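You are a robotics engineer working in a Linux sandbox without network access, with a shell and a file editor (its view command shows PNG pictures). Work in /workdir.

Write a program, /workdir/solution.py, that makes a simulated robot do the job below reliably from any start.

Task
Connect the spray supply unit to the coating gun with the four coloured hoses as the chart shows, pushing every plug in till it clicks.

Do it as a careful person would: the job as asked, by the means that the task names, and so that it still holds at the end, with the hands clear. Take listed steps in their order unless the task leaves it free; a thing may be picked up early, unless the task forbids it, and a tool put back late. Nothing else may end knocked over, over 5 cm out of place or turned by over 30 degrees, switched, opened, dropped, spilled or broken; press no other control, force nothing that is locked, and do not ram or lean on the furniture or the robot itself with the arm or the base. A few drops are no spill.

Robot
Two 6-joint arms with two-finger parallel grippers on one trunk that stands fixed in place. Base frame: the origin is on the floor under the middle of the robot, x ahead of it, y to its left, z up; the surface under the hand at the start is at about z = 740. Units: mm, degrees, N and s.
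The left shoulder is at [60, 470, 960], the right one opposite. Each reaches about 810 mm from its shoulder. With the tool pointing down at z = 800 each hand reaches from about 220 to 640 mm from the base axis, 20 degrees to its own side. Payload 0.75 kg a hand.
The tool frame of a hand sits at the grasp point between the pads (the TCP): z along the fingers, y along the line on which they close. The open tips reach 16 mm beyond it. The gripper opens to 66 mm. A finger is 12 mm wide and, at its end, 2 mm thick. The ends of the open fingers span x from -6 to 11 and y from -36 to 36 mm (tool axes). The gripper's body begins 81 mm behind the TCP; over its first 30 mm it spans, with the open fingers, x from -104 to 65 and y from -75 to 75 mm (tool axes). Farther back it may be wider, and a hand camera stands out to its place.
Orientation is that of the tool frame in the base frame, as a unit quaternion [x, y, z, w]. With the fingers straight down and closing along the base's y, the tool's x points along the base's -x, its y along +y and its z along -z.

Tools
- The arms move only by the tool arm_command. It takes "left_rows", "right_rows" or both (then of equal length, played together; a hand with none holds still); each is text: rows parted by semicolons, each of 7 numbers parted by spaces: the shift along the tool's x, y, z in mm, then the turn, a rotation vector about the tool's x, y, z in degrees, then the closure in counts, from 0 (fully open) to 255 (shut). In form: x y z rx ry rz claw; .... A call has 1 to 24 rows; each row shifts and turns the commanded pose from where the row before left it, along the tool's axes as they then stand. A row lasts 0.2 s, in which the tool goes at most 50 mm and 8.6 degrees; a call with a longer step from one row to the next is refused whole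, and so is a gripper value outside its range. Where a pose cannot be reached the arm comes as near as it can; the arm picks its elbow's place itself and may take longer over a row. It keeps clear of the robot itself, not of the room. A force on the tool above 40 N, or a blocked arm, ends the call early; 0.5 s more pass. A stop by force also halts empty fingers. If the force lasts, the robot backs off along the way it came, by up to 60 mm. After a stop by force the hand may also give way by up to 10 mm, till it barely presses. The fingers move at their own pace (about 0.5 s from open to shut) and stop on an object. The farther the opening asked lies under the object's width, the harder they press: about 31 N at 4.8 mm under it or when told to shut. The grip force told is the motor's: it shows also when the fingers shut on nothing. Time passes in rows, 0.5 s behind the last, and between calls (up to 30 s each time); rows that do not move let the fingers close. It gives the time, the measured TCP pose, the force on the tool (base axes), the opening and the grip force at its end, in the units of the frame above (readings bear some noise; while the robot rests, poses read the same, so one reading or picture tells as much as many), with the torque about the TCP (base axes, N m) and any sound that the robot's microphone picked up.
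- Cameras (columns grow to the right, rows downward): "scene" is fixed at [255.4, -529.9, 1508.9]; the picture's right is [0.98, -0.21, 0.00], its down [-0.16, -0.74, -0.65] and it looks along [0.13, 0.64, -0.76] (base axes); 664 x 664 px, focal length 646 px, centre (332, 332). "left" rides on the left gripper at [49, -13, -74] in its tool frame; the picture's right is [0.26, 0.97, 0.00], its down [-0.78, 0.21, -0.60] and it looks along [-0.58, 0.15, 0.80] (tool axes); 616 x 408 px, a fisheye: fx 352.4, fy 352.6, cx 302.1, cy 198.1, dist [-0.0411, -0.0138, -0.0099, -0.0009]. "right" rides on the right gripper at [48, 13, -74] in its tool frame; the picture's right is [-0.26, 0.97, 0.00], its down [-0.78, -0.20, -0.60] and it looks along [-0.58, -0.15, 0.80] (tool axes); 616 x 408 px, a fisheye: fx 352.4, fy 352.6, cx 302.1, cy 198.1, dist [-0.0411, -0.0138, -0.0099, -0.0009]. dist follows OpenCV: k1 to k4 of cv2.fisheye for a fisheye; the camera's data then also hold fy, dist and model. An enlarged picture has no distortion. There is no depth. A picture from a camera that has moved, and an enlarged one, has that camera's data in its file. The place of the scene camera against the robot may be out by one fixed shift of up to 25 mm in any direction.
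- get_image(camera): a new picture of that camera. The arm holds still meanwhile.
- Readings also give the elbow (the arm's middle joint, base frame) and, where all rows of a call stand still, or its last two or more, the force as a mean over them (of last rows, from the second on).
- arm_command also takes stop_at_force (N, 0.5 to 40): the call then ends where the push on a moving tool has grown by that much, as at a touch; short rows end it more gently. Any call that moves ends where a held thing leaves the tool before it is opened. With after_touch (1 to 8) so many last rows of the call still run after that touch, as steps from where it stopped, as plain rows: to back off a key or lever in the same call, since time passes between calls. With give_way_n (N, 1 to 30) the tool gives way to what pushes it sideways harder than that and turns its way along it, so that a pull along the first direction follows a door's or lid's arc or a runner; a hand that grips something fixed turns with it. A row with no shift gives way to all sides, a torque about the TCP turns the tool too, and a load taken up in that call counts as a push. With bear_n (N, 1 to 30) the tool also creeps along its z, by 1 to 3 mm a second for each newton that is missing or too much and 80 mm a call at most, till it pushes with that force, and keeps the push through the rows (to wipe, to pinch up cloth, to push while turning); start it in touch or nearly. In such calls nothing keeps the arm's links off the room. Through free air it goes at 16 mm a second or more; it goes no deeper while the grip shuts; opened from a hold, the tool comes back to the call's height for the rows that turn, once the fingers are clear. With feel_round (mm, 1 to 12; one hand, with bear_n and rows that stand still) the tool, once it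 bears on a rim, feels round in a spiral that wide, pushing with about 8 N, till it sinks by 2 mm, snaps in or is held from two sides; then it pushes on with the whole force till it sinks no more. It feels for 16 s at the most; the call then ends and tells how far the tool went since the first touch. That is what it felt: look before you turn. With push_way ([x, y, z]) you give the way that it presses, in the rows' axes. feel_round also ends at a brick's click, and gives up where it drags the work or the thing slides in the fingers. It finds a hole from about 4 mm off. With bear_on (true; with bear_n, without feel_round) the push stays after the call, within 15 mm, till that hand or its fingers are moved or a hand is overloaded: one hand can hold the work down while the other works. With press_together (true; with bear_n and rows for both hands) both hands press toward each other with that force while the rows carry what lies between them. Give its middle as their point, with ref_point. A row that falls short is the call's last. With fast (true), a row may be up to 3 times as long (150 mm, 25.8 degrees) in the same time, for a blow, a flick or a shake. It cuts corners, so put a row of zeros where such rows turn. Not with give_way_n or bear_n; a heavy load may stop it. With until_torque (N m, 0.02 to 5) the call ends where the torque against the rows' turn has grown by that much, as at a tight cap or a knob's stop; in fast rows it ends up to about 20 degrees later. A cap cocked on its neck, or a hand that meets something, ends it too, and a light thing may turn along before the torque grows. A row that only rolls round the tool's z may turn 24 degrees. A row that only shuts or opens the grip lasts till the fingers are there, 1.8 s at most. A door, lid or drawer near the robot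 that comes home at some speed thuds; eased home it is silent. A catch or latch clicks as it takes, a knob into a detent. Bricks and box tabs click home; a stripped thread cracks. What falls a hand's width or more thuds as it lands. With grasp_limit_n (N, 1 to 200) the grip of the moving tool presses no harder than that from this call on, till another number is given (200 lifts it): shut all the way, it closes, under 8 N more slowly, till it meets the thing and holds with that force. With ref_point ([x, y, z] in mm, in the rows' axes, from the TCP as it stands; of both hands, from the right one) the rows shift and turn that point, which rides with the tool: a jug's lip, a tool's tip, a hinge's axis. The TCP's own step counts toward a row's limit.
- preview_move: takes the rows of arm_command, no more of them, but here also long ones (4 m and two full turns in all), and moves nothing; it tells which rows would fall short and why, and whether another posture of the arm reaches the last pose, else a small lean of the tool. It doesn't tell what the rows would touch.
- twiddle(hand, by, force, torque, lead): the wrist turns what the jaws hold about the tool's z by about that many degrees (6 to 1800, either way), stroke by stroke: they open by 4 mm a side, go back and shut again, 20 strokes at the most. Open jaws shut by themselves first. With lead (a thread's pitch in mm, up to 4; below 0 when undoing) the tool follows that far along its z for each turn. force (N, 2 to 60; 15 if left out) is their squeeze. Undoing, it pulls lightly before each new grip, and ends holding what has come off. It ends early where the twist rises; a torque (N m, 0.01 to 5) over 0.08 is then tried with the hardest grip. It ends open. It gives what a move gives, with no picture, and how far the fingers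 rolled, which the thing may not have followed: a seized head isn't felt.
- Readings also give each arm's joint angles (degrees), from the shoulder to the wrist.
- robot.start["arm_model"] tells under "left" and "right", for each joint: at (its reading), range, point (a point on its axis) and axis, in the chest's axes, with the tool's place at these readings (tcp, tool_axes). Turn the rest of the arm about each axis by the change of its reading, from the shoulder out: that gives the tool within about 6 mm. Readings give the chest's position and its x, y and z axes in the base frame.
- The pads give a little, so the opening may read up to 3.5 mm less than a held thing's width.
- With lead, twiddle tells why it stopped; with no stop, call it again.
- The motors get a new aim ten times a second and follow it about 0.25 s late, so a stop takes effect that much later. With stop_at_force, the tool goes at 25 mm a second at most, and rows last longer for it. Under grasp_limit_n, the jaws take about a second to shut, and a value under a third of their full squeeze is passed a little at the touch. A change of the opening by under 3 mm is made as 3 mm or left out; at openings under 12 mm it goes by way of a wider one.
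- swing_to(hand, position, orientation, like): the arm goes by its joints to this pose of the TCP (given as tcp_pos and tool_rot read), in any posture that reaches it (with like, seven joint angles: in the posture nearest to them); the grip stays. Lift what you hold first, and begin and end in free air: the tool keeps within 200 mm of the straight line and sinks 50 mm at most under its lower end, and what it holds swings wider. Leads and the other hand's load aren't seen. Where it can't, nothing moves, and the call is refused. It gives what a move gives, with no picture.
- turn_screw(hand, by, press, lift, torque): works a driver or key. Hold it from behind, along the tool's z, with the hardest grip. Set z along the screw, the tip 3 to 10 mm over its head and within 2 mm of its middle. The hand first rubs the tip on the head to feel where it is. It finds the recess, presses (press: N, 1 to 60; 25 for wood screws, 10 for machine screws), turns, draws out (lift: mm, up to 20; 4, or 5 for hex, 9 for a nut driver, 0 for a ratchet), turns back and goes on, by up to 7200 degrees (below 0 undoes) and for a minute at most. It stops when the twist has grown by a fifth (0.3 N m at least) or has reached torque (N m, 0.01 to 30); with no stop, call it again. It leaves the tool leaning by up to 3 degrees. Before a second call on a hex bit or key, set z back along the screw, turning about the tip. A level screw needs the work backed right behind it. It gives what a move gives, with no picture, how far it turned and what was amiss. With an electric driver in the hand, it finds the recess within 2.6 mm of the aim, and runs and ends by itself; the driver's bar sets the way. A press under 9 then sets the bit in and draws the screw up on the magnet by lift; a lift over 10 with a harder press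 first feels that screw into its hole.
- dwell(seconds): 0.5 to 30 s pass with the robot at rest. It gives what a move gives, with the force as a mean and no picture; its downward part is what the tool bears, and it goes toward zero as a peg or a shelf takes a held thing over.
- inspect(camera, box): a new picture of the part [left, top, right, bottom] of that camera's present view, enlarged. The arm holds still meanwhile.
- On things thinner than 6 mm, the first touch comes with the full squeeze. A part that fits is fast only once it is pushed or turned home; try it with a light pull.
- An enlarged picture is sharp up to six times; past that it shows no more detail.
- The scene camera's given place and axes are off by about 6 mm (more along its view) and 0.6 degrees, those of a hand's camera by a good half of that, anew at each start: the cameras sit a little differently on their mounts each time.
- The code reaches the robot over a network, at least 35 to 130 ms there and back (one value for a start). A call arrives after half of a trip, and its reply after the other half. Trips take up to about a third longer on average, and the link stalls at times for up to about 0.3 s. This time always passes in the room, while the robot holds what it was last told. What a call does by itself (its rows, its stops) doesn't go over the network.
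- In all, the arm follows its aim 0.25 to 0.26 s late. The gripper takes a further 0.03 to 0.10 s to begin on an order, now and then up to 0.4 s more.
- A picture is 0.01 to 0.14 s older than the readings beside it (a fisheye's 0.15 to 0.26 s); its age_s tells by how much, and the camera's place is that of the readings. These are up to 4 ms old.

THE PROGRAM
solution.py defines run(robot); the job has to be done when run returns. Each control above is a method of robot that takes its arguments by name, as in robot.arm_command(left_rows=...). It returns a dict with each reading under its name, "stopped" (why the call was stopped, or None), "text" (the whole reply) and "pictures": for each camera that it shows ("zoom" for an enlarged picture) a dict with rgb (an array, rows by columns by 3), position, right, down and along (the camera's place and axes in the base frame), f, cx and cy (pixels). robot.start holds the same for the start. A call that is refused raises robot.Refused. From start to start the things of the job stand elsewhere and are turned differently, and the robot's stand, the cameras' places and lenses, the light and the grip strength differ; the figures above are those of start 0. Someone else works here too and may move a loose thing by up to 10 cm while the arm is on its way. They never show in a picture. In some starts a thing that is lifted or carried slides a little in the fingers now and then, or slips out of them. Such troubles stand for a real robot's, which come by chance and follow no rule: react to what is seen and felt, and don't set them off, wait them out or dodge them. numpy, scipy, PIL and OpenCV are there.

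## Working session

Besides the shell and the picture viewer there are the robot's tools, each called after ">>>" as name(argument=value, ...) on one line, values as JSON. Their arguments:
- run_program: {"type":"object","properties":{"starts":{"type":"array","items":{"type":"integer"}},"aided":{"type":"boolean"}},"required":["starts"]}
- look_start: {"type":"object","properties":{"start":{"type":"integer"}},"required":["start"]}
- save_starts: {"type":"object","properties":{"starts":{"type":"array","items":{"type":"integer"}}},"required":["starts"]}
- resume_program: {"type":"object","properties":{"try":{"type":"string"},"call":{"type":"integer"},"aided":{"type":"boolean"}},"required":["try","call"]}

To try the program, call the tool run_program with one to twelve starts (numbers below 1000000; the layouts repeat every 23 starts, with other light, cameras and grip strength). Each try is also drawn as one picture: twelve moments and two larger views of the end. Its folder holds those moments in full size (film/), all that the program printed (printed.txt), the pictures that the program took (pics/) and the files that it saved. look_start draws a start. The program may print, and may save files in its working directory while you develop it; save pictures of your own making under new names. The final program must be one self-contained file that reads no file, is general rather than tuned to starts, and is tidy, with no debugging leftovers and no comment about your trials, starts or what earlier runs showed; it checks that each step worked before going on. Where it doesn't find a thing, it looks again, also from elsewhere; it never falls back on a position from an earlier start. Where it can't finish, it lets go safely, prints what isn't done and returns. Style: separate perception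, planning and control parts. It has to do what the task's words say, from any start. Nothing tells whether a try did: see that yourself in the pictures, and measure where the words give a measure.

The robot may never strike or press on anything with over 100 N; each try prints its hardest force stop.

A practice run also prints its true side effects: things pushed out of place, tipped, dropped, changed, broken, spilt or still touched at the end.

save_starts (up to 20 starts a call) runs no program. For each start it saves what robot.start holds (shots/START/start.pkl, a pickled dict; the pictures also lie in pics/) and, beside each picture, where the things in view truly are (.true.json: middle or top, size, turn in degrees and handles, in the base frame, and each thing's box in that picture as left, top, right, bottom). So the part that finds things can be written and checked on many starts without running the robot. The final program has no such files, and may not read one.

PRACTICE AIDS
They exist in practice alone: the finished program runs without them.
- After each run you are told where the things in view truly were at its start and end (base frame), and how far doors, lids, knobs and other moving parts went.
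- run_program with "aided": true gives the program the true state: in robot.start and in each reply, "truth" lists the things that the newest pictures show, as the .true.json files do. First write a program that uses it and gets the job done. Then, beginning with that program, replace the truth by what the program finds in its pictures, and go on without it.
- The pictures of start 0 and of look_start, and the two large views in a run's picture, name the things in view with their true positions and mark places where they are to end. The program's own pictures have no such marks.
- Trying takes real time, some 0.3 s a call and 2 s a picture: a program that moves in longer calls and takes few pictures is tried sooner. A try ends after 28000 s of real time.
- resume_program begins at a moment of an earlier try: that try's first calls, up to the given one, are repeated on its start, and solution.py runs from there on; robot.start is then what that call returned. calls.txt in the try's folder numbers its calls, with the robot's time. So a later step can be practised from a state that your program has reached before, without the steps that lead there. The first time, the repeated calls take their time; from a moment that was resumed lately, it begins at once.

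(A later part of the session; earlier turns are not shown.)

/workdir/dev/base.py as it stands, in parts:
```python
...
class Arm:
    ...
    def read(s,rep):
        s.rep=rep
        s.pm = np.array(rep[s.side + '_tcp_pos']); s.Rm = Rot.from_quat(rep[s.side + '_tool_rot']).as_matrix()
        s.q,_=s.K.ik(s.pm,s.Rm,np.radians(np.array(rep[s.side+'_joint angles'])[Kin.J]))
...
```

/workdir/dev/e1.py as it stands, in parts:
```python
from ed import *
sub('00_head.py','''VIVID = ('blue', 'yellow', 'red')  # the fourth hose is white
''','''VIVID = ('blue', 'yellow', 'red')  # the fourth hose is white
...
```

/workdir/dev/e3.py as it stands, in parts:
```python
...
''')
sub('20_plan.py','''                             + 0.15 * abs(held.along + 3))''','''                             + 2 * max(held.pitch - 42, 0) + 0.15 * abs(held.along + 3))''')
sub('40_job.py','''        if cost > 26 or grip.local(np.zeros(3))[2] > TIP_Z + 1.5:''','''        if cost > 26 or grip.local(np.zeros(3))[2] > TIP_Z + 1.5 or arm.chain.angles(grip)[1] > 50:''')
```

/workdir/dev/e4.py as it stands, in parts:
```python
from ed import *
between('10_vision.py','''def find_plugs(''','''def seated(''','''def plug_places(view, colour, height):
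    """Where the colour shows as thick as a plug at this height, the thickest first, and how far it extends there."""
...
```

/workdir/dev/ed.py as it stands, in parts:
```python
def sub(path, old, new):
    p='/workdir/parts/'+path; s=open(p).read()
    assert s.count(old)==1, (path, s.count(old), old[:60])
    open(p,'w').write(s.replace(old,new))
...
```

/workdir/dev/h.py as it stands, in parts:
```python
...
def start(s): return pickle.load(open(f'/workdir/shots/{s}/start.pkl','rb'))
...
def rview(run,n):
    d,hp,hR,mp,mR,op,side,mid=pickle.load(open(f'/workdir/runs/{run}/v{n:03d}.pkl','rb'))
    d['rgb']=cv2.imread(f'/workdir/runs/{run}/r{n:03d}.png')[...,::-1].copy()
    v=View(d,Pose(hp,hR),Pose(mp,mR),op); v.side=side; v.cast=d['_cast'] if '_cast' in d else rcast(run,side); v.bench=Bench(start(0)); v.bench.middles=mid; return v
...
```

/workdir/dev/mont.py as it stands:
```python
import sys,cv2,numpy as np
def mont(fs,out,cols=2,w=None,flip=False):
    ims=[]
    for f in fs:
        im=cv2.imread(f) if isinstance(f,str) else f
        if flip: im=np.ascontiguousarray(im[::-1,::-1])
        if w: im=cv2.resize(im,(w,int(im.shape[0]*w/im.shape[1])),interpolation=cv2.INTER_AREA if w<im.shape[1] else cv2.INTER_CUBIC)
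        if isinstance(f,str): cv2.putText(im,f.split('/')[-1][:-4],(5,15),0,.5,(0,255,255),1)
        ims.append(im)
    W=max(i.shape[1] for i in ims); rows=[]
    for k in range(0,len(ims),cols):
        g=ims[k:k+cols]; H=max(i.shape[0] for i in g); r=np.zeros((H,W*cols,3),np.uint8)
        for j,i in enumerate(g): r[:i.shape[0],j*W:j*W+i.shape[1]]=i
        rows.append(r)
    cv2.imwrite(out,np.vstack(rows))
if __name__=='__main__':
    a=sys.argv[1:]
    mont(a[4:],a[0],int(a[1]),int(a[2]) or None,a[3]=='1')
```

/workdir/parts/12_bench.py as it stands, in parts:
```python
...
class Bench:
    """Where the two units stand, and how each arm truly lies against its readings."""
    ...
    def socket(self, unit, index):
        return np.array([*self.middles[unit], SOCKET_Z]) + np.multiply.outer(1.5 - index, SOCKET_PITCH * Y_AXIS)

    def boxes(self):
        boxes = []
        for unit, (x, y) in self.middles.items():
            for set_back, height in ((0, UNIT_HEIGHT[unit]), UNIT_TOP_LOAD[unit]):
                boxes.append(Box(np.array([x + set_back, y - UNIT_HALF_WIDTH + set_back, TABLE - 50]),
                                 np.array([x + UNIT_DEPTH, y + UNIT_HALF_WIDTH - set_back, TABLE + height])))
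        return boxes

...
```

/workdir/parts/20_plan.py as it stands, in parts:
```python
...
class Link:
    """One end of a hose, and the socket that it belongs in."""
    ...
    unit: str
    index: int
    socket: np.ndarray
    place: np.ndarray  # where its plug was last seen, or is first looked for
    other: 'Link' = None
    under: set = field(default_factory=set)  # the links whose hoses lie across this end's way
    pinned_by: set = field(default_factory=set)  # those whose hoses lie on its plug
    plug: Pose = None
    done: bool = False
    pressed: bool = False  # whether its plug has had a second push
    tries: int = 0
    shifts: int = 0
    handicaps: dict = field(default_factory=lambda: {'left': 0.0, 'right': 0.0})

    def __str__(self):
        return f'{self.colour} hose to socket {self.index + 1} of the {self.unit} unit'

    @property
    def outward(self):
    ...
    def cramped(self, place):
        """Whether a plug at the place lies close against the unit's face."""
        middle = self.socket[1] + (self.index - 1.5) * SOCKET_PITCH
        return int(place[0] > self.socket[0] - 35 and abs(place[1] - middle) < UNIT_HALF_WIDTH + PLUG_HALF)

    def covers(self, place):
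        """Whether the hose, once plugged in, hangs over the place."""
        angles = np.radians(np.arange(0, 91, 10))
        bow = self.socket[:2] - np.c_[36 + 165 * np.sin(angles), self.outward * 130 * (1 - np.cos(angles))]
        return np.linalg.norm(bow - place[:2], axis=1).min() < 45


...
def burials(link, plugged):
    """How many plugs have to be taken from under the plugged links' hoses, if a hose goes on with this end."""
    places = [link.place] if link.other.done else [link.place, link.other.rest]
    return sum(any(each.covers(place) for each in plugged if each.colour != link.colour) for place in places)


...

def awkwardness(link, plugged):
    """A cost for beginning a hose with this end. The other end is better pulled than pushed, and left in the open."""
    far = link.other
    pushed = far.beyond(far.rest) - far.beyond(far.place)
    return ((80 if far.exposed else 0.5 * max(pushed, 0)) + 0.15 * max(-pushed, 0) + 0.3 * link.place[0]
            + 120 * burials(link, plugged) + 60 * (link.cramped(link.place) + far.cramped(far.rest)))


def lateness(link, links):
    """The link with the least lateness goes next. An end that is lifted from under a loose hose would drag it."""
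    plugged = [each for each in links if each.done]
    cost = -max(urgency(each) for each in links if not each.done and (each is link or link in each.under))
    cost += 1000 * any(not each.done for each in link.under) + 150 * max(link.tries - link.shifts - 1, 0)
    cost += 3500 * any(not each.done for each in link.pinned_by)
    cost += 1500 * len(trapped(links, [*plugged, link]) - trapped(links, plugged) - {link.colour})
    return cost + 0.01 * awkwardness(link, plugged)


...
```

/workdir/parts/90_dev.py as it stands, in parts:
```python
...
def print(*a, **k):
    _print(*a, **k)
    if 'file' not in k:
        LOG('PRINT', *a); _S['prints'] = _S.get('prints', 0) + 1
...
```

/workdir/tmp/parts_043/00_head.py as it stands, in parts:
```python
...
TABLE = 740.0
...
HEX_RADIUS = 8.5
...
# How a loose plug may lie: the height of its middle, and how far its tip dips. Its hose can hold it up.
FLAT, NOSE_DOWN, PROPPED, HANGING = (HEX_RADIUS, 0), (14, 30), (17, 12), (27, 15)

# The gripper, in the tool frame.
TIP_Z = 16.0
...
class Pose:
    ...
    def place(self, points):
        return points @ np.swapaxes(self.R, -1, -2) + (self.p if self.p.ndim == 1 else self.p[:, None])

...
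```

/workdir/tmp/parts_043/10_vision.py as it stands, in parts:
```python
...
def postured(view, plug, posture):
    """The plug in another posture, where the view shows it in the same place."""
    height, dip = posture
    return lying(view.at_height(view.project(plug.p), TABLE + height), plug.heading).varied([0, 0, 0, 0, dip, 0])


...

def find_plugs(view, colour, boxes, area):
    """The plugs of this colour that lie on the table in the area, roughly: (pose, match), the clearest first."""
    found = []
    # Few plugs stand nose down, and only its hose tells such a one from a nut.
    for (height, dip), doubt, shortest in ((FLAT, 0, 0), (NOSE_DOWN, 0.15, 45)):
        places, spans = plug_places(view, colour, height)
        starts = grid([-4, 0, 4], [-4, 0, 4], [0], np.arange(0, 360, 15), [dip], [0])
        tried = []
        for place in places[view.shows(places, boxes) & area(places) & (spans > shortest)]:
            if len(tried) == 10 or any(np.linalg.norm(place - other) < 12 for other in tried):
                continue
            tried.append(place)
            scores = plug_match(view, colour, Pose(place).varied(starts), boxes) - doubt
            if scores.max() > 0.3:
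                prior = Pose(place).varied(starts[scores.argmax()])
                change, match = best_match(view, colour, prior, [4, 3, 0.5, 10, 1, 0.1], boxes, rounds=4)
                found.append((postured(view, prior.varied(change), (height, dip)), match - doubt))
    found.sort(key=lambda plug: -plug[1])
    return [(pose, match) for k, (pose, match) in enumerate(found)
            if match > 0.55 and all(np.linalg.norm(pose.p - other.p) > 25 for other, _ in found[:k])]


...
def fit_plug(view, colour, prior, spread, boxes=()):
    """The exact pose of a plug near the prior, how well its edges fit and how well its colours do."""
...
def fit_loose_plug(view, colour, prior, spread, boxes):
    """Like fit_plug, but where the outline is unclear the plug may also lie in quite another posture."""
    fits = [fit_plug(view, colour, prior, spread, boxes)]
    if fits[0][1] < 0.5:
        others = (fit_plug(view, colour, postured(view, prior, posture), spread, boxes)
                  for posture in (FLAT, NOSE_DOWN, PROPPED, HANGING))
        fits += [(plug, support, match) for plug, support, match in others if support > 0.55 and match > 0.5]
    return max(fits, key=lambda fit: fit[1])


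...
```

```bash
cd /workdir && grep -n "CONNECT\|PRINT\|plan \|pop\|thud\|crossings \[(\|SLIDE\|stand_out" runs/044_start1062/log.txt | cut -c1-150
```

```text
81: 76.9 #39   crossings [('blue', 'white', np.float64(358.11303640661697))]
85: 79.4 #41 CONNECT yellow hose to socket 2 of the supply unit 1 PRESHIFT
86: 79.4 #42   plan left Grasp(skew=0, pitch=0, roll=0, along=0, opening=26) cost 0.0 False 0
90: 84.1 #46   plan left Grasp(skew=0, pitch=0, roll=0, along=0, opening=26) cost 0.0 False 0
105:110.2 #62 CONNECT yellow hose to socket 1 of the gun unit 1 
108:115.3 #65   plan left Grasp(skew=0, pitch=22, roll=0, along=-3, opening=28) cost 0.0 True 0
112:120.6 #69   plan left Grasp(skew=0, pitch=22, roll=0, along=-3, opening=28) cost 0.1 True 319
134:146.2 #87 CONNECT yellow hose to socket 2 of the supply unit 2 
137:149.6 #90   plan left Grasp(skew=0, pitch=22, roll=0, along=-3, opening=28) cost 0.0 True 0
141:153.9 #94   plan left Grasp(skew=0, pitch=22, roll=0, along=-3, opening=28) cost 0.0 True 15
174:197.5 #121 CONNECT red hose to socket 4 of the gun unit 1 
175:197.5 #121   plan right Grasp(skew=0, pitch=22, roll=0, along=-3, opening=28) cost 0.6 True 0
180:205.0 #126   plan right Grasp(skew=0, pitch=22, roll=0, along=-3, opening=28) cost 0.7 True 0
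204:234.8 #146 CONNECT red hose to socket 3 of the supply unit 1 
208:241.8 #150   plan left Grasp(skew=0, pitch=22, roll=0, along=-3, opening=28) cost 0.0 True 0
212:246.1 #154   plan left Grasp(skew=0, pitch=22, roll=0, along=-3, opening=28) cost 0.0 True 428
242:287.4 #178 CONNECT white hose to socket 2 of the gun unit 1 
243:287.4 #179   plan left Grasp(skew=0, pitch=22, roll=10, along=-3, opening=28) cost 2.6 True 0
251:293.8 #183   plan left Grasp(skew=0, pitch=22, roll=10, along=-7, opening=28) cost 3.4 True 310
253:293.8 #183   SLIDE [-3.3 34.8  0. ]
267:312.2 #193 PRINT white hose to socket 2 of the gun unit: the left arm did not get to its place
268:312.2 #193 CONNECT white hose to socket 2 of the gun unit 2 
269:312.2 #194   plan left Grasp(skew=0, pitch=22, roll=10, along=-3, opening=28) cost 2.7 True 0
277:315.2 #198   plan left Grasp(skew=20, pitch=38, roll=0, along=-7, opening=28) cost 5.3 True 299
279:315.2 #198   SLIDE [-3.3 34.8  0. ]
304:349.2 #220 CONNECT blue hose to socket 1 of the supply unit 1 
305:349.2 #221   plan left Grasp(skew=0, pitch=-15, roll=0, along=7, opening=26) cost 1.5 False 0
309:353.2 #225   plan left Grasp(skew=-10, pitch=22, roll=-10, along=-3, opening=28) cost 3.7 True 146
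333:384.2 #245 CONNECT white hose to socket 4 of the supply unit 1 
336:386.6 #248   plan left Grasp(skew=-10, pitch=15, roll=-10, along=-7, opening=28) cost 4.1 True 0
340:391.0 #252   plan left Grasp(skew=-10, pitch=30, roll=-10, along=-7, opening=28) cost 6.1 True 7
381:437.6 #285 PRINT white hose to socket 4 of the supply unit: the plug lies badly in the fingers
382:437.6 #285 CONNECT white hose to socket 4 of the supply unit 2 
385:442.0 #288   plan left Grasp(skew=0, pitch=22, roll=0, along=-3, opening=28) cost 0.0 True 0
389:447.1 #292   plan left Grasp(skew=0, pitch=22, roll=0, along=-3, opening=28) cost 0.0 True 0
414:478.6 #313 CONNECT blue hose to socket 3 of the gun unit 1 
415:478.6 #313   plan right Grasp(skew=0, pitch=0, roll=38, along=-31, opening=15) cost 28.4 False 0
420:488.9 #317   plan left Grasp(skew=20, pitch=38, roll=10, along=-3, opening=22) cost 36.4 True 56
425:501.0 #322   plan left Grasp(skew=20, pitch=38, roll=10, along=-3, opening=28) cost 38.1 True 91
434:514.1 #330     ['heard: pop'] None
436:514.9 #331 PRINT blue hose to socket 3 of the gun unit: the left arm did not get to its place
437:514.9 #331 CONNECT blue hose to socket 3 of the gun unit 2 
438:514.9 #332   plan left Grasp(skew=20, pitch=38, roll=10, along=-3, opening=28) cost 35.6 True 0
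442:518.2 #335   plan right Grasp(skew=0, pitch=15, roll=20, along=-31, opening=15) cost 27.2 False 131
447:530.6 #340   plan right Grasp(skew=0, pitch=15, roll=38, along=-31, opening=15) cost 26.3 False 116
459:551.0 #352 PRINT blue hose to socket 3 of the gun unit: the fingers are 0 mm apart, so they do not hold the plug
460:551.0 #352 CONNECT blue hose to socket 3 of the gun unit 3 
463:555.6 #354   plan left Grasp(skew=20, pitch=38, roll=10, along=-7, opening=28) cost 34.4 True 0
468:567.1 #359   plan left Grasp(skew=20, pitch=38, roll=10, along=-3, opening=28) cost 35.8 True 90
496:600.2 #383   stand_out blue 1.7
500:600.2 #384   stand_out yellow 1.9
504:600.2 #385   stand_out red 1.6
508:600.2 #386   stand_out white 1.5
513:607.5 #389   stand_out blue -1.5
517:607.5 #390   stand_out yellow -1.4
521:607.5 #391   stand_out red inf
525:607.5 #392   stand_out white 0.8
530:613.6 #395   stand_out blue -1.1
534:613.6 #396   stand_out yellow -0.6
538:613.6 #397   stand_out red nan
542:613.6 #398   stand_out white 1.4
547:619.5 #401   stand_out blue -3.6
551:619.5 #402   stand_out yellow nan
555:619.5 #403   stand_out red inf
559:619.5 #404   stand_out white -0.4
564:624.9 #407   stand_out blue -1.4
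568:624.9 #408   stand_out yellow -1.6
572:624.9 #409   stand_out red inf
576:624.9 #410   stand_out white 0.4
577:624.9 #410 PRINT red hose to socket 4 of the gun unit: the plug is no longer home
578:624.9 #410 PRINT white hose to socket 2 of the gun unit: the plug is no longer home
579:624.9 #410 CONNECT red hose to socket 4 of the gun unit 2 
```

```bash
cd /workdir/runs/044_start1054 && ls v21[3-9].jpg v2[2-6]*.jpg | tr '\n' ' ' && python ../../dev/mont.py ../../tmp/m.png 3 520 0 v213.jpg v216.jpg v220.jpg v226.jpg v228.jpg v230.jpg v238.jpg v240.jpg v242.jpg; sed -n 293,325p log.txt | cut -c1-170
```

```text
v213.jpg v216.jpg v217.jpg v220.jpg v226.jpg v228.jpg v230.jpg v238.jpg v240.jpg v242.jpg v244.jpg v247.jpg v249.jpg v251.jpg v254.jpg v256.jpg v258.jpg v260.jpg v262.jpg v265.jpg v267.jpg v269.jpg 354.2 #210 CONNECT white hose to socket 4 of the supply unit 1 
358.3 #211   r move [ 270. -500.  990.] [ 0. -0.  0.] err [-2.3  0.3  5. ] [-0.2 -1.7  0.2] F [ 3.1  0.6 -9. ] open 25.8
360.5 #212   l move [274.1 334.1 970.1] [  0. -18.   0.] err [ 1.6 -1.2  0.5] [-0.4  0.2  0.2] F [-10.6   6.9  -5.1] open 65.9
360.5 #213   found v213 white [401.5 392.1 748.5] head 63 match 0.93 
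360.5 #214   plan left Grasp(skew=0, pitch=22, roll=0, along=-3, opening=28) cost 0.0 True 0
365.5 #215   l move [393.1 339.9 845.5] [ 60. -10.   0.] err [ 1.   4.3 -2. ] [-0.1  0.1  0.8] F [-10.6   1.7   2.3] open 65.9
365.5 #216   found v216 white [400.4 395.  748.5] head 63 match 0.95 
365.5 #217   fit_plug v217 white [399.  392.7 752.5] head 61.6 tilt -0.2 moved [-1.4 -2.3  4. ] inhand [-60.   18.8  82.1] pitch -9.9 sup 0.80 match 0.91 
365.5 #218   plan left Grasp(skew=-10, pitch=22, roll=0, along=-3, opening=28) cost 1.2 True 129
365.5 #218   spot (array([314.9, 352.7, 748.5]), np.float64(61.596168279833506))
371.1 #219   l move [389.5 379.8 795.1] [51.6 22.   0. ] err [-0.7 -2.8 -0.2] [-0.3 -0.2  0.6] F [ 1.2 -2.3  5.9] open 28.0
371.1 #220   fit_plug v220 white [397.5 392.8 750.7] head 61.7 tilt -0.3 moved [-1.5  0.1 -1.8] inhand [ 0.1  2.2 48.1] pitch 21.7 sup 0.81 match 0.91 
373.1 #221   l move [392.2 385.2 776.6] [51.7 22.   0. ] err [-0.2 -0.2  1.3] [-0.2  0.5 -0.1] F [-1.1 -0.6  6.6] open 28.0
374.4 #222   l move [396.4 390.5 759.9] [51.7 22.   0. ] err [ 1.7 -0.4  0.7] [ 0.  -0.  -0.3] F [-9.7  3.9  6.9] open 28.0
375.8 #223   l grip 0 14.0
377.0 #224   l move [386.3 373.6 811.2] [51.6 22.1 -0.3] err [-1.6 -1.4 -5.7] [ 0.4  1.1 -0.9] F [11.6 -4.6 -9.7] open 13.9
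377.8 #225   anchor moved [-1.2  1.1  4.3]
377.8 #226   fit_plug v226 white [384.  376.3 799.1] head 50.3 tilt -0.1 moved [-0.   0.3 -2.1] inhand [ 1.6  0.2 11.5] pitch 22.4 sup 0.80 match 0.75 
381.6 #227   l move [400.9 128.  801.3] [-0.1 24.4  0. ] err [-1.   2.4  4.3] [ 0.  -0.4 -0.4] F [-8.9 11.3  5.1] open 13.9
381.6 #228   fit_plug v228 white [403.  130.6 795. ] head -0.1 tilt 2.2 moved [-0.2 -0.   0. ] inhand [ 1.8  0.2 11.4] pitch 22.6 sup 0.77 match 0.41 
381.6 #228   fit_ring v228 [457.3 133.4 792.5] guess [459.9 133.7 790.5] sup 0.79
383.3 #229   l move [415.3 133.2 803.2] [-0.4 24.6  0.1] err [ 0.4 -0.8  1.9] [ 0.2 -0.6 -0.2] F [-11.2  13.1   2.6] open 13.9
383.3 #230   fit_plug v230 white [419.2 132.4 794.3] head -0.3 tilt 2.8 moved [ 0.1 -0.  -0.1] inhand [ 1.7  0.2 11.6] pitch 22.5 sup 0.78 match 0.66 
383.3 #230   PUSH socket [457.7 133.7 792.4] sup 0.78 vs bench [-2.3  0.9  1.9] roll -0 grip [-2.9 -0.2 11.3] [-0.3 22.5  0.1]
385.2 #231   l move [428.6 133.5 804. ] [-0.3 24.5  0.1] err [ 0.8  0.3 -0.2] [ 0.2  0.  -0.4] F [-11.6  12.7   3.1] open 13.9
386.6 #232   l move [437.1 133.5 804. ] [-0.3 24.5  0.1] err [-2.1  0.2 -1.8] [0.3 0.2 0.1] F [-15.2  15.    3.7] open 13.9
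388.0 #233     ['heard: snap'] stopped in row 4 (left hand): the force on the tool passed its limit at 40 N (the readings are from after the stop); the commanded pose is 
388.0 #233   l push 17 off [-0.1  0.1 -1.1] [0.1 0.4 0.7] dq [-2.  6. -8.  5.  6. -1.] F [ 1.9 -3.6  2.8] ['snap'] stopped in row 4 (left hand): the force on the tool pas
389.4 #234   l grip 26 25.9
390.8 #235   l move [414.8 133.4 866. ] [ 0.4 24.2  0.2] err [ 0.9 -2.  10.3] [-1.  -1.2 -0.7] F [ 12.1 -13.   -5. ] open 25.9
391.7 #236   anchor moved [-2.6  0.2 -1.1]
394.1 #237   l move [274.1 219.1 970.1] [  0. -18.   0.] err [ 2.5  0.6 -0.7] [-0.1  0.1 -0.2] F [ 11.2 -12.1  -0.9] open 65.9
394.1 #238   found v238 red [323.  297.8 748.5] head 85 match 0.95 
```

View /workdir/tmp/m.png

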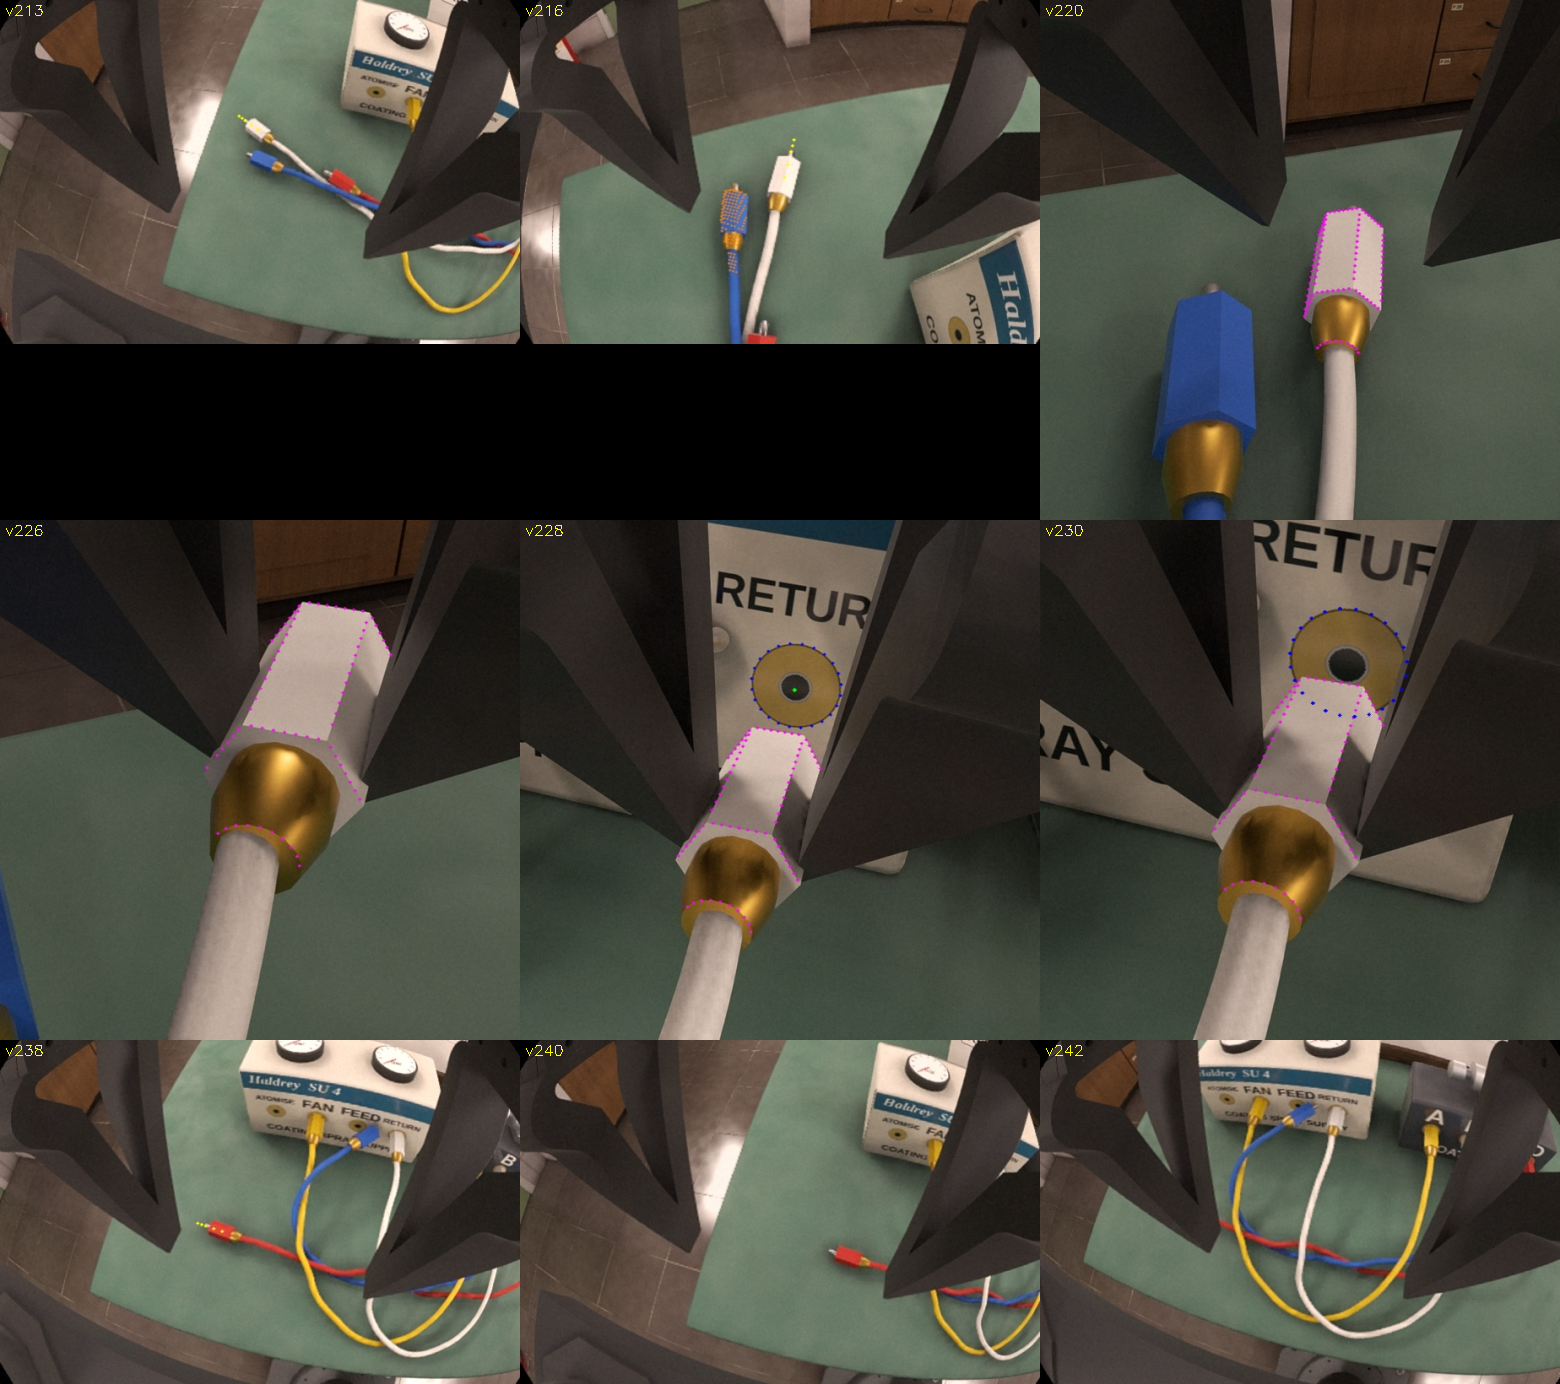

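```bash
cd /workdir/dev && cat > bur.py <<'EOF'
"""picks of plugs that lie near the bow of a plugged hose"""
from h import *
rows=[]
for run in sys.argv[1:]:
    T=open(f'../runs/{run}/log.txt').read()
    m=re.findall(r"bench \{'supply': array\(\[(.*?)\]\), 'gun': array\(\[(.*?)\]\)",T)[-1]
    b=Bench(start(0)); b.middles={u:np.array(s.split(','),float) for u,s in zip(('supply','gun'),m)}
    done={}
    for blk in T.split('CONNECT ')[1:]:
        c,i,u=re.match(r'(\w+) hose to socket (\d) of the (\w+)',blk).groups()
        l=Link(c,u,int(i)-1,b.socket(u,int(i)-1),None)
        fp=re.search(r'fit_plug v\d+ \w+ \[(.*?)\]',blk); pl=re.findall(r'cost (\S+) (True|False) ',blk)
        if fp and pl:
            p=np.array(fp.group(1).split(),float)
            best=(999,0,'')
            for e in done.values():
                if e.colour==c: continue
                a=np.radians(np.arange(0,91,10)); bow=e.socket[:2]-np.c_[36+165*np.sin(a),e.outward*130*(1-np.cos(a))]
                d=np.linalg.norm(bow-p[:2],axis=1)
                if d.min()<best[0]: best=(d.min(),e.socket[0]-p[0],e.colour)
            pr=re.findall(r'PRINT .*?: (.*)',blk); ev=re.findall(r"heard: (pop|thud)",blk)
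            if best[0]<55 and p[2]<780: rows.append((best[1],best[0],run,c,u,best[2],pl[-1],pr,ev))
        if "heard: snap" in blk: done[c,u]=l
for r in sorted(rows): print('out %3.0f d %2.0f'%r[:2],*r[2:])
EOF
python bur.py $(ls ../runs | grep -E '^0(36|38|40|42|43|44)') | cut -c1-170
```

```text
out  10 d 41 042_start1039 blue gun red ('29.0', 'False') ['the right arm did not get to its place'] ['pop']
out  10 d 42 042_start1039 blue gun red ('42.6', 'True') ['the left arm did not get to its place'] []
out  12 d 39 044_start1062 blue gun red ('35.8', 'True') ['the plug is no longer home', 'the plug is no longer home'] []
out  13 d 38 044_start1062 blue gun red ('38.1', 'True') ['the left arm did not get to its place'] ['pop']
out  13 d 39 044_start1062 blue gun red ('26.3', 'False') ['the fingers are 0 mm apart, so they do not hold the plug'] []
out  14 d 34 042_start1039 blue gun red ('44.1', 'True') ['the plug is no longer home'] []
out  50 d 50 044_start1059 red supply blue ('0.8', 'False') [] []
out  50 d 50 036_start116 red supply blue ('0.8', 'False') [] []
out  50 d 50 038_start1013 red supply blue ('0.8', 'False') [] []
out  51 d 50 042_start1036 red supply blue ('0.8', 'False') [] []
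out  61 d  4 042_start1039 white gun red ('7.6', 'True') [] []
out  62 d 45 036_start117 blue gun red ('0.1', 'True') [] []
out  64 d  4 044_start1062 white gun red ('5.3', 'True') [] []
out  72 d  8 042_start1039 white gun red ('3.5', 'True') ['the left arm did not get to its place'] []
out  73 d  9 044_start1062 white gun red ('3.4', 'True') ['the left arm did not get to its place'] []
out  86 d 53 042_start1040 white supply blue ('0.0', 'True') [] []
out  88 d 37 044_start1063 white supply blue ('0.0', 'True') [] []
out  99 d 53 038_start1022 red supply yellow ('0.0', 'True') [] []
out 100 d 39 044_start1060 blue gun red ('0.0', 'True') [] []
out 101 d 46 038_start1015 red supply blue ('0.0', 'True') [] []
out 101 d 47 044_start1061 red supply blue ('0.0', 'True') [] []
out 101 d 46 042_start1038 red supply blue ('0.0', 'True') [] []
out 102 d 46 036_start118 red supply blue ('0.0', 'True') [] []
out 105 d 35 038_start1014 blue gun red ('0.0', 'True') [] []
out 106 d 36 042_start1037 blue gun red ('0.0', 'True') [] []
out 148 d 46 036_start108 yellow gun white ('3.5', 'True') [] []
out 196 d 11 040_start1028 blue supply yellow ('0.7', 'False') [] []
out 198 d 54 036_start100 blue supply yellow ('5.1', 'False') [] []
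out 198 d 23 036_start108 blue supply yellow ('1.1', 'False') [] []
out 211 d 10 043_start1051 blue supply yellow ('1.3', 'False') [] []
out 234 d 50 038_start1016 blue supply yellow ('0.0', 'False') [] []
```

```bash
cd /workdir/dev && python - <<'EOF'
from ed import *
sub('20_plan.py', """        return np.linalg.norm(bow - place[:2], axis=1).min() < 45
""", """        return (np.linalg.norm(bow - place[:2], axis=1) < np.interp(angles, [0.2, 0.6], [45, 25])).any()
""")
sub('20_plan.py', '''        """Whether the hose, once plugged in, hangs over the place."""''',
 '''        """Whether the hose, once plugged in, hangs over the place. Near the socket it is most in the way."""''')
sub('20_plan.py', """    cost += 3500 * any(not each.done for each in link.pinned_by)
""", """    cost += 3500 * any(not each.done for each in link.pinned_by)
    cost += 500 * (not link.other.done and burials(link, plugged) > burials(link.other, plugged))
""")
sub('20_plan.py', """            + 120 * burials(link, plugged) + 60 * (link.cramped(link.place) + far.cramped(far.rest)))""",
 """            + 60 * (link.cramped(link.place) + far.cramped(far.rest)))""")
sub('20_plan.py', "def awkwardness(link, plugged):", "def awkwardness(link):")
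sub('20_plan.py', "0.01 * awkwardness(link, plugged)", "0.01 * awkwardness(link)")
sub('20_plan.py', """    done: bool = False
""", """    done: bool = False
    lost: bool = False  # whether its plug was sought on the table in vain
""")
sub('00_head.py', """FLAT, NOSE_DOWN, PROPPED, HANGING = (HEX_RADIUS, 0), (14, 30), (17, 12), (27, 15)
""", """FLAT, NOSE_DOWN, PROPPED, HANGING = (HEX_RADIUS, 0), (14, 30), (17, 12), (27, 15)
ALOFT = [(height, 0) for height in range(40, 141, 10)]  # dragged onto other hoses, or onto a unit
""")
sub('10_vision.py', '''def find_plugs(view, colour, boxes, area):
    """The plugs of this colour that lie on the table in the area, roughly: (pose, match), the clearest first."""
    found = []
    # Few plugs stand nose down, and only its hose tells such a one from a nut.
    for (height, dip), doubt, shortest in ((FLAT, 0, 0), (NOSE_DOWN, 0.15, 45)):
''', '''def find_plugs(view, colour, boxes, area, aloft):
    """The plugs of this colour in the area, on the table or also aloft, roughly: (pose, match), the clearest first."""
    found = []
    for height, dip in [FLAT, NOSE_DOWN] + ALOFT[::2] * aloft:
        doubt, shortest = (0, 0) if (height, dip) == FLAT else (0.15, 45)  # rare; only its hose tells it from a nut
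''')
sub('10_vision.py', '''    if fits[0][1] < 0.5:
        others = (fit_plug(view, colour, postured(view, prior, posture), spread, boxes)
                  for posture in (FLAT, NOSE_DOWN, PROPPED, HANGING))
''', '''    aloft = prior.p[2] > TABLE + 35
    if fits[0][1] < 0.5 or aloft:
        others = (fit_plug(view, colour, postured(view, prior, posture), spread, boxes)
                  for posture in [FLAT, NOSE_DOWN, PROPPED, HANGING] + ALOFT * int(aloft))
''')
EOF
cat > al.py <<'EOF'
from h import *
for run,lo,true in (('043_start1054',258,(496,224,871)),('044_start1054',236,(440,163,797))):
  for f in sorted(glob.glob(f'/workdir/runs/{run}/v*.pkl')):
    n=int(f[-7:-4])
    if not lo<=n<lo+36: continue
    v=rview(run,n); face=min(x for x,_ in v.bench.middles.values()); t=time.time()
    for c in ('blue','red','yellow','white'):
      for p,m in find_plugs(v,c,v.bench.boxes(),lambda pl: np.abs(pl[:,0]-face+120)<190,True):
        print(run,n,c,p.p.round(0),'head %.0f match %.2f'%(p.heading,m), 'ERR %s'%(p.p-true).round(0) if c=='blue' else '')
  print('time',time.time()-t)
EOF
python al.py
```

```text
043_start1054 262 yellow [407. 220. 840.] head 1 match 0.80 
043_start1054 262 yellow [424. 221. 820.] head 0 match 0.80 
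043_start1054 262 yellow [391. 219. 860.] head 1 match 0.79 
043_start1054 264 yellow [425. 207. 820.] head 2 match 0.80 
043_start1054 264 yellow [409. 197. 840.] head 3 match 0.80 
043_start1054 264 yellow [394.  42. 860.] head 3 match 0.79 
043_start1054 264 yellow [411.  36. 840.] head 2 match 0.79 
043_start1054 264 yellow [428.  30. 820.] head 2 match 0.76 
043_start1054 264 yellow [393. 187. 860.] head 4 match 0.75 
043_start1054 264 yellow [379.  47. 880.] head 2 match 0.70 
043_start1054 264 yellow [448. 227. 780.] head 2 match 0.66 
043_start1054 264 yellow [443.  26. 800.] head 5 match 0.62 
043_start1054 266 blue [419. -63. 820.] head -3 match 0.63 ERR [ -77. -287.  -51.]
043_start1054 266 red [ 440. -112.  800.] head 2 match 0.74 
043_start1054 266 red [ 418. -104.  820.] head 0 match 0.73 
043_start1054 266 red [396. -96. 840.] head -0 match 0.60 
043_start1054 266 yellow [370.   9. 860.] head 3 match 0.78 
043_start1054 266 yellow [394.  12. 840.] head 3 match 0.78 
043_start1054 266 yellow [420.  17. 820.] head 2 match 0.77 
043_start1054 266 yellow [347.   5. 880.] head 3 match 0.65 
043_start1054 266 yellow [447.  21. 800.] head 2 match 0.61 
043_start1054 266 white [417. -23. 820.] head -1 match 0.66 
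043_start1054 266 white [442. -23. 800.] head -1 match 0.62 
043_start1054 269 blue [441. -65. 800.] head -2 match 0.70 ERR [ -55. -289.  -71.]
043_start1054 269 red [ 442. -110.  800.] head 1 match 0.75 
043_start1054 269 red [ 426. -104.  820.] head 1 match 0.75 
043_start1054 269 red [411. -98. 840.] head 0 match 0.66 
043_start1054 269 yellow [392.   9. 860.] head 4 match 0.79 
043_start1054 269 yellow [409.  14. 840.] head 3 match 0.79 
043_start1054 269 yellow [427.  19. 820.] head 2 match 0.78 
043_start1054 269 yellow [377.   4. 880.] head 4 match 0.69 
043_start1054 269 yellow [442.  24. 800.] head 5 match 0.66 
043_start1054 269 white [441. -21. 800.] head -1 match 0.77 
043_start1054 269 white [426. -22. 820.] head -2 match 0.66 
043_start1054 271 red [ 427. -118.  820.] head 2 match 0.76 
043_start1054 271 red [ 442. -115.  800.] head 2 match 0.72 
043_start1054 271 red [ 413. -120.  840.] head 2 match 0.67 
043_start1054 273 yellow [292.  47. 748.] head 164 match 0.66 
043_start1054 276 blue [474. 228. 880.] head 27 match 0.70 ERR [-22.   4.   9.]
043_start1054 276 red [432. 178. 800.] head 3 match 0.78 
043_start1054 276 red [406. 186. 820.] head 2 match 0.72 
043_start1054 276 yellow [376. 231. 840.] head -0 match 0.80 
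043_start1054 276 yellow [405. 227. 820.] head -0 match 0.79 
043_start1054 276 yellow [435. 223. 800.] head -0 match 0.77 
043_start1054 276 yellow [349. 234. 860.] head -0 match 0.70 
043_start1054 280 yellow [407. 211. 820.] head 2 match 0.80 
043_start1054 280 yellow [377. 204. 840.] head 2 match 0.79 
043_start1054 280 yellow [435. 217. 800.] head 0 match 0.77 
043_start1054 280 yellow [349. 197. 860.] head 2 match 0.67 
043_start1054 282 blue [438. -65. 800.] head -2 match 0.62 ERR [ -58. -289.  -71.]
043_start1054 282 blue [411. -55. 820.] head -4 match 0.57 ERR [ -85. -279.  -51.]
043_start1054 282 yellow [409. 195. 820.] head 4 match 0.80 
043_start1054 282 yellow [382.  24. 840.] head 2 match 0.79 
043_start1054 282 yellow [380. 178. 840.] head 4 match 0.78 
043_start1054 282 yellow [412.  23. 820.] head 2 match 0.78 
043_start1054 282 yellow [437. 212. 800.] head 1 match 0.77 
043_start1054 282 yellow [353.  25. 860.] head 3 match 0.75 
043_start1054 282 yellow [449.  15. 748.] head 16 match 0.65 
043_start1054 282 yellow [439.  22. 800.] head 2 match 0.60 
043_start1054 282 white [437. -22. 800.] head -2 match 0.72 
043_start1054 282 white [411. -17. 820.] head -4 match 0.66 
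043_start1054 284 red [ 394. -110.  820.] head 0 match 0.67 
043_start1054 284 red [ 439. -115.  800.] head -1 match 0.59 
043_start1054 284 yellow [349.  -8. 840.] head 4 match 0.78 
043_start1054 284 yellow [395.   4. 820.] head 4 match 0.78 
043_start1054 284 yellow [308. -20. 860.] head 4 match 0.67 
043_start1054 284 yellow [441.  17. 800.] head 2 match 0.57 
043_start1054 287 blue [410. -71. 820.] head -2 match 0.61 ERR [ -86. -295.  -51.]
043_start1054 287 red [ 437. -113.  800.] head 2 match 0.68 
043_start1054 287 red [ 410. -112.  820.] head 2 match 0.66 
043_start1054 287 white [438. -24. 800.] head -0 match 0.73 
043_start1054 287 white [410. -31. 820.] head 2 match 0.64 
time 0.8109567165374756
044_start1054 238 blue [440. 167. 800.] head -42 match 0.80 ERR [-0.  4.  3.]
044_start1054 238 red [323. 298. 748.] head 85 match 0.95 
044_start1054 238 red [316. 288. 780.] head 85 match 0.75 
044_start1054 238 yellow [407. 219. 840.] head 3 match 0.80 
044_start1054 238 yellow [424. 220. 820.] head 2 match 0.80 
044_start1054 238 yellow [392. 218. 860.] head 3 match 0.78 
044_start1054 238 yellow [441. 221. 800.] head 1 match 0.64 
044_start1054 240 red [321. 298. 748.] head 85 match 0.95 
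044_start1054 240 red [313. 300. 780.] head 85 match 0.79 
044_start1054 242 blue [441. 166. 800.] head -40 match 0.80 ERR [1. 3. 3.]
044_start1054 242 blue [427. 160. 820.] head -39 match 0.79 ERR [-13.  -3.  23.]
044_start1054 242 blue [455. 172. 780.] head -43 match 0.64 ERR [ 15.   9. -17.]
044_start1054 242 blue [413. 153. 840.] head -39 match 0.63 ERR [-27. -10.  43.]
044_start1054 242 yellow [425. 206. 820.] head 4 match 0.80 
044_start1054 242 yellow [410.  36. 840.] head -1 match 0.80 
044_start1054 242 yellow [408. 196. 840.] head 4 match 0.80 
044_start1054 242 yellow [394.  41. 860.] head -1 match 0.79 
044_start1054 242 yellow [428.  30. 820.] head -1 match 0.79 
044_start1054 242 yellow [440. 216. 800.] head 2 match 0.74 
044_start1054 242 yellow [392. 186. 860.] head 4 match 0.73 
044_start1054 242 yellow [450.  11. 748.] head -3 match 0.68 
044_start1054 242 yellow [378.  46. 880.] head -1 match 0.67 
044_start1054 242 yellow [448.  24. 800.] head 2 match 0.62 
044_start1054 244 blue [417. -63. 820.] head -2 match 0.64 ERR [ -23. -226.   23.]
044_start1054 244 blue [439. -67. 800.] head -2 match 0.63 ERR [  -1. -230.    3.]
044_start1054 244 red [ 417. -104.  820.] head -1 match 0.72 
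044_start1054 244 red [ 439. -112.  800.] head 1 match 0.69 
044_start1054 244 red [395. -96. 840.] head -2 match 0.61 
044_start1054 244 yellow [368.   9. 860.] head 0 match 0.78 
044_start1054 244 yellow [393.  13. 840.] head 1 match 0.77 
044_start1054 244 yellow [419.  17. 820.] head 1 match 0.77 
044_start1054 244 yellow [345.   5. 880.] head 0 match 0.68 
044_start1054 244 yellow [445.  21. 800.] head 0 match 0.57 
044_start1054 244 white [439. -23. 800.] head -1 match 0.72 
044_start1054 244 white [416. -23. 820.] head -1 match 0.70 
044_start1054 247 blue [426. -62. 820.] head -3 match 0.70 ERR [ -14. -225.   23.]
044_start1054 247 red [ 426. -104.  820.] head -1 match 0.76 
044_start1054 247 red [ 441. -110.  800.] head -0 match 0.75 
044_start1054 247 red [411. -98. 840.] head -2 match 0.67 
044_start1054 247 yellow [392.   9. 860.] head 1 match 0.80 
044_start1054 247 yellow [409.  14. 840.] head 1 match 0.79 
044_start1054 247 yellow [426.  19. 820.] head 1 match 0.79 
044_start1054 247 yellow [376.   4. 880.] head 1 match 0.72 
044_start1054 247 yellow [447.  34. 748.] head -1 match 0.70 
044_start1054 247 yellow [442.  23. 800.] head 1 match 0.64 
044_start1054 247 white [441. -21. 800.] head -1 match 0.73 
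044_start1054 247 white [424. -22. 820.] head -2 match 0.63 
044_start1054 249 red [ 427. -117.  820.] head 1 match 0.76 
044_start1054 249 red [ 412. -120.  840.] head 1 match 0.67 
044_start1054 254 blue [437. 167. 800.] head -41 match 0.79 ERR [-3.  4.  3.]
044_start1054 254 blue [410. 177. 820.] head -41 match 0.74 ERR [-30.  14.  23.]
044_start1054 254 blue [383. 186. 840.] head -40 match 0.56 ERR [-57.  23.  43.]
044_start1054 254 red [322. 297. 748.] head 88 match 0.95 
044_start1054 254 red [302. 293. 780.] head 88 match 0.73 
044_start1054 254 yellow [376. 230. 840.] head 2 match 0.79 
044_start1054 254 yellow [405. 227. 820.] head 2 match 0.79 
044_start1054 254 yellow [434. 223. 800.] head 1 match 0.75 
044_start1054 258 blue [438. 166. 800.] head -40 match 0.79 ERR [-2.  3.  3.]
044_start1054 258 blue [412. 165. 820.] head -37 match 0.77 ERR [-28.   2.  23.]
044_start1054 258 blue [386. 162. 840.] head -38 match 0.61 ERR [-54.  -1.  43.]
044_start1054 258 yellow [406. 210. 820.] head 3 match 0.79 
044_start1054 258 yellow [435. 217. 800.] head 2 match 0.77 
044_start1054 260 blue [441. 165. 800.] head -38 match 0.80 ERR [1. 2. 3.]
044_start1054 260 blue [414. 152. 820.] head -36 match 0.77 ERR [-26. -11.  23.]
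044_start1054 260 blue [437. -66. 800.] head -0 match 0.66 ERR [  -3. -229.    3.]
044_start1054 260 blue [409. -55. 820.] head -4 match 0.63 ERR [ -31. -218.   23.]
044_start1054 260 blue [388. 138. 840.] head -36 match 0.59 ERR [-52. -25.  43.]
044_start1054 260 yellow [381.  25. 840.] head 0 match 0.79 
044_start1054 260 yellow [412.  23. 820.] head 1 match 0.78 
044_start1054 260 yellow [436. 212. 800.] head 2 match 0.77 
044_start1054 260 yellow [352.  26. 860.] head -0 match 0.77 
044_start1054 260 yellow [448.  19. 748.] head -5 match 0.67 
044_start1054 260 yellow [443.  22. 800.] head 1 match 0.60 
044_start1054 260 white [436. -22. 800.] head -1 match 0.73 
044_start1054 262 red [ 436. -114.  800.] head -0 match 0.56 
044_start1054 262 yellow [346.  -8. 840.] head 1 match 0.78 
044_start1054 262 yellow [393.   4. 820.] head 2 match 0.77 
044_start1054 262 yellow [435.  16. 800.] head -4 match 0.67 
044_start1054 262 yellow [303. -21. 860.] head 1 match 0.67 
044_start1054 265 blue [408. -71. 820.] head -2 match 0.62 ERR [ -32. -234.   23.]
044_start1054 265 red [ 436. -113.  800.] head 0 match 0.69 
044_start1054 265 red [ 408. -112.  820.] head -0 match 0.69 
044_start1054 265 red [ 381. -110.  840.] head -1 match 0.58 
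044_start1054 265 white [437. -25. 800.] head -2 match 0.74 
044_start1054 265 white [408. -32. 820.] head -0 match 0.64 
time 0.6221630573272705
```

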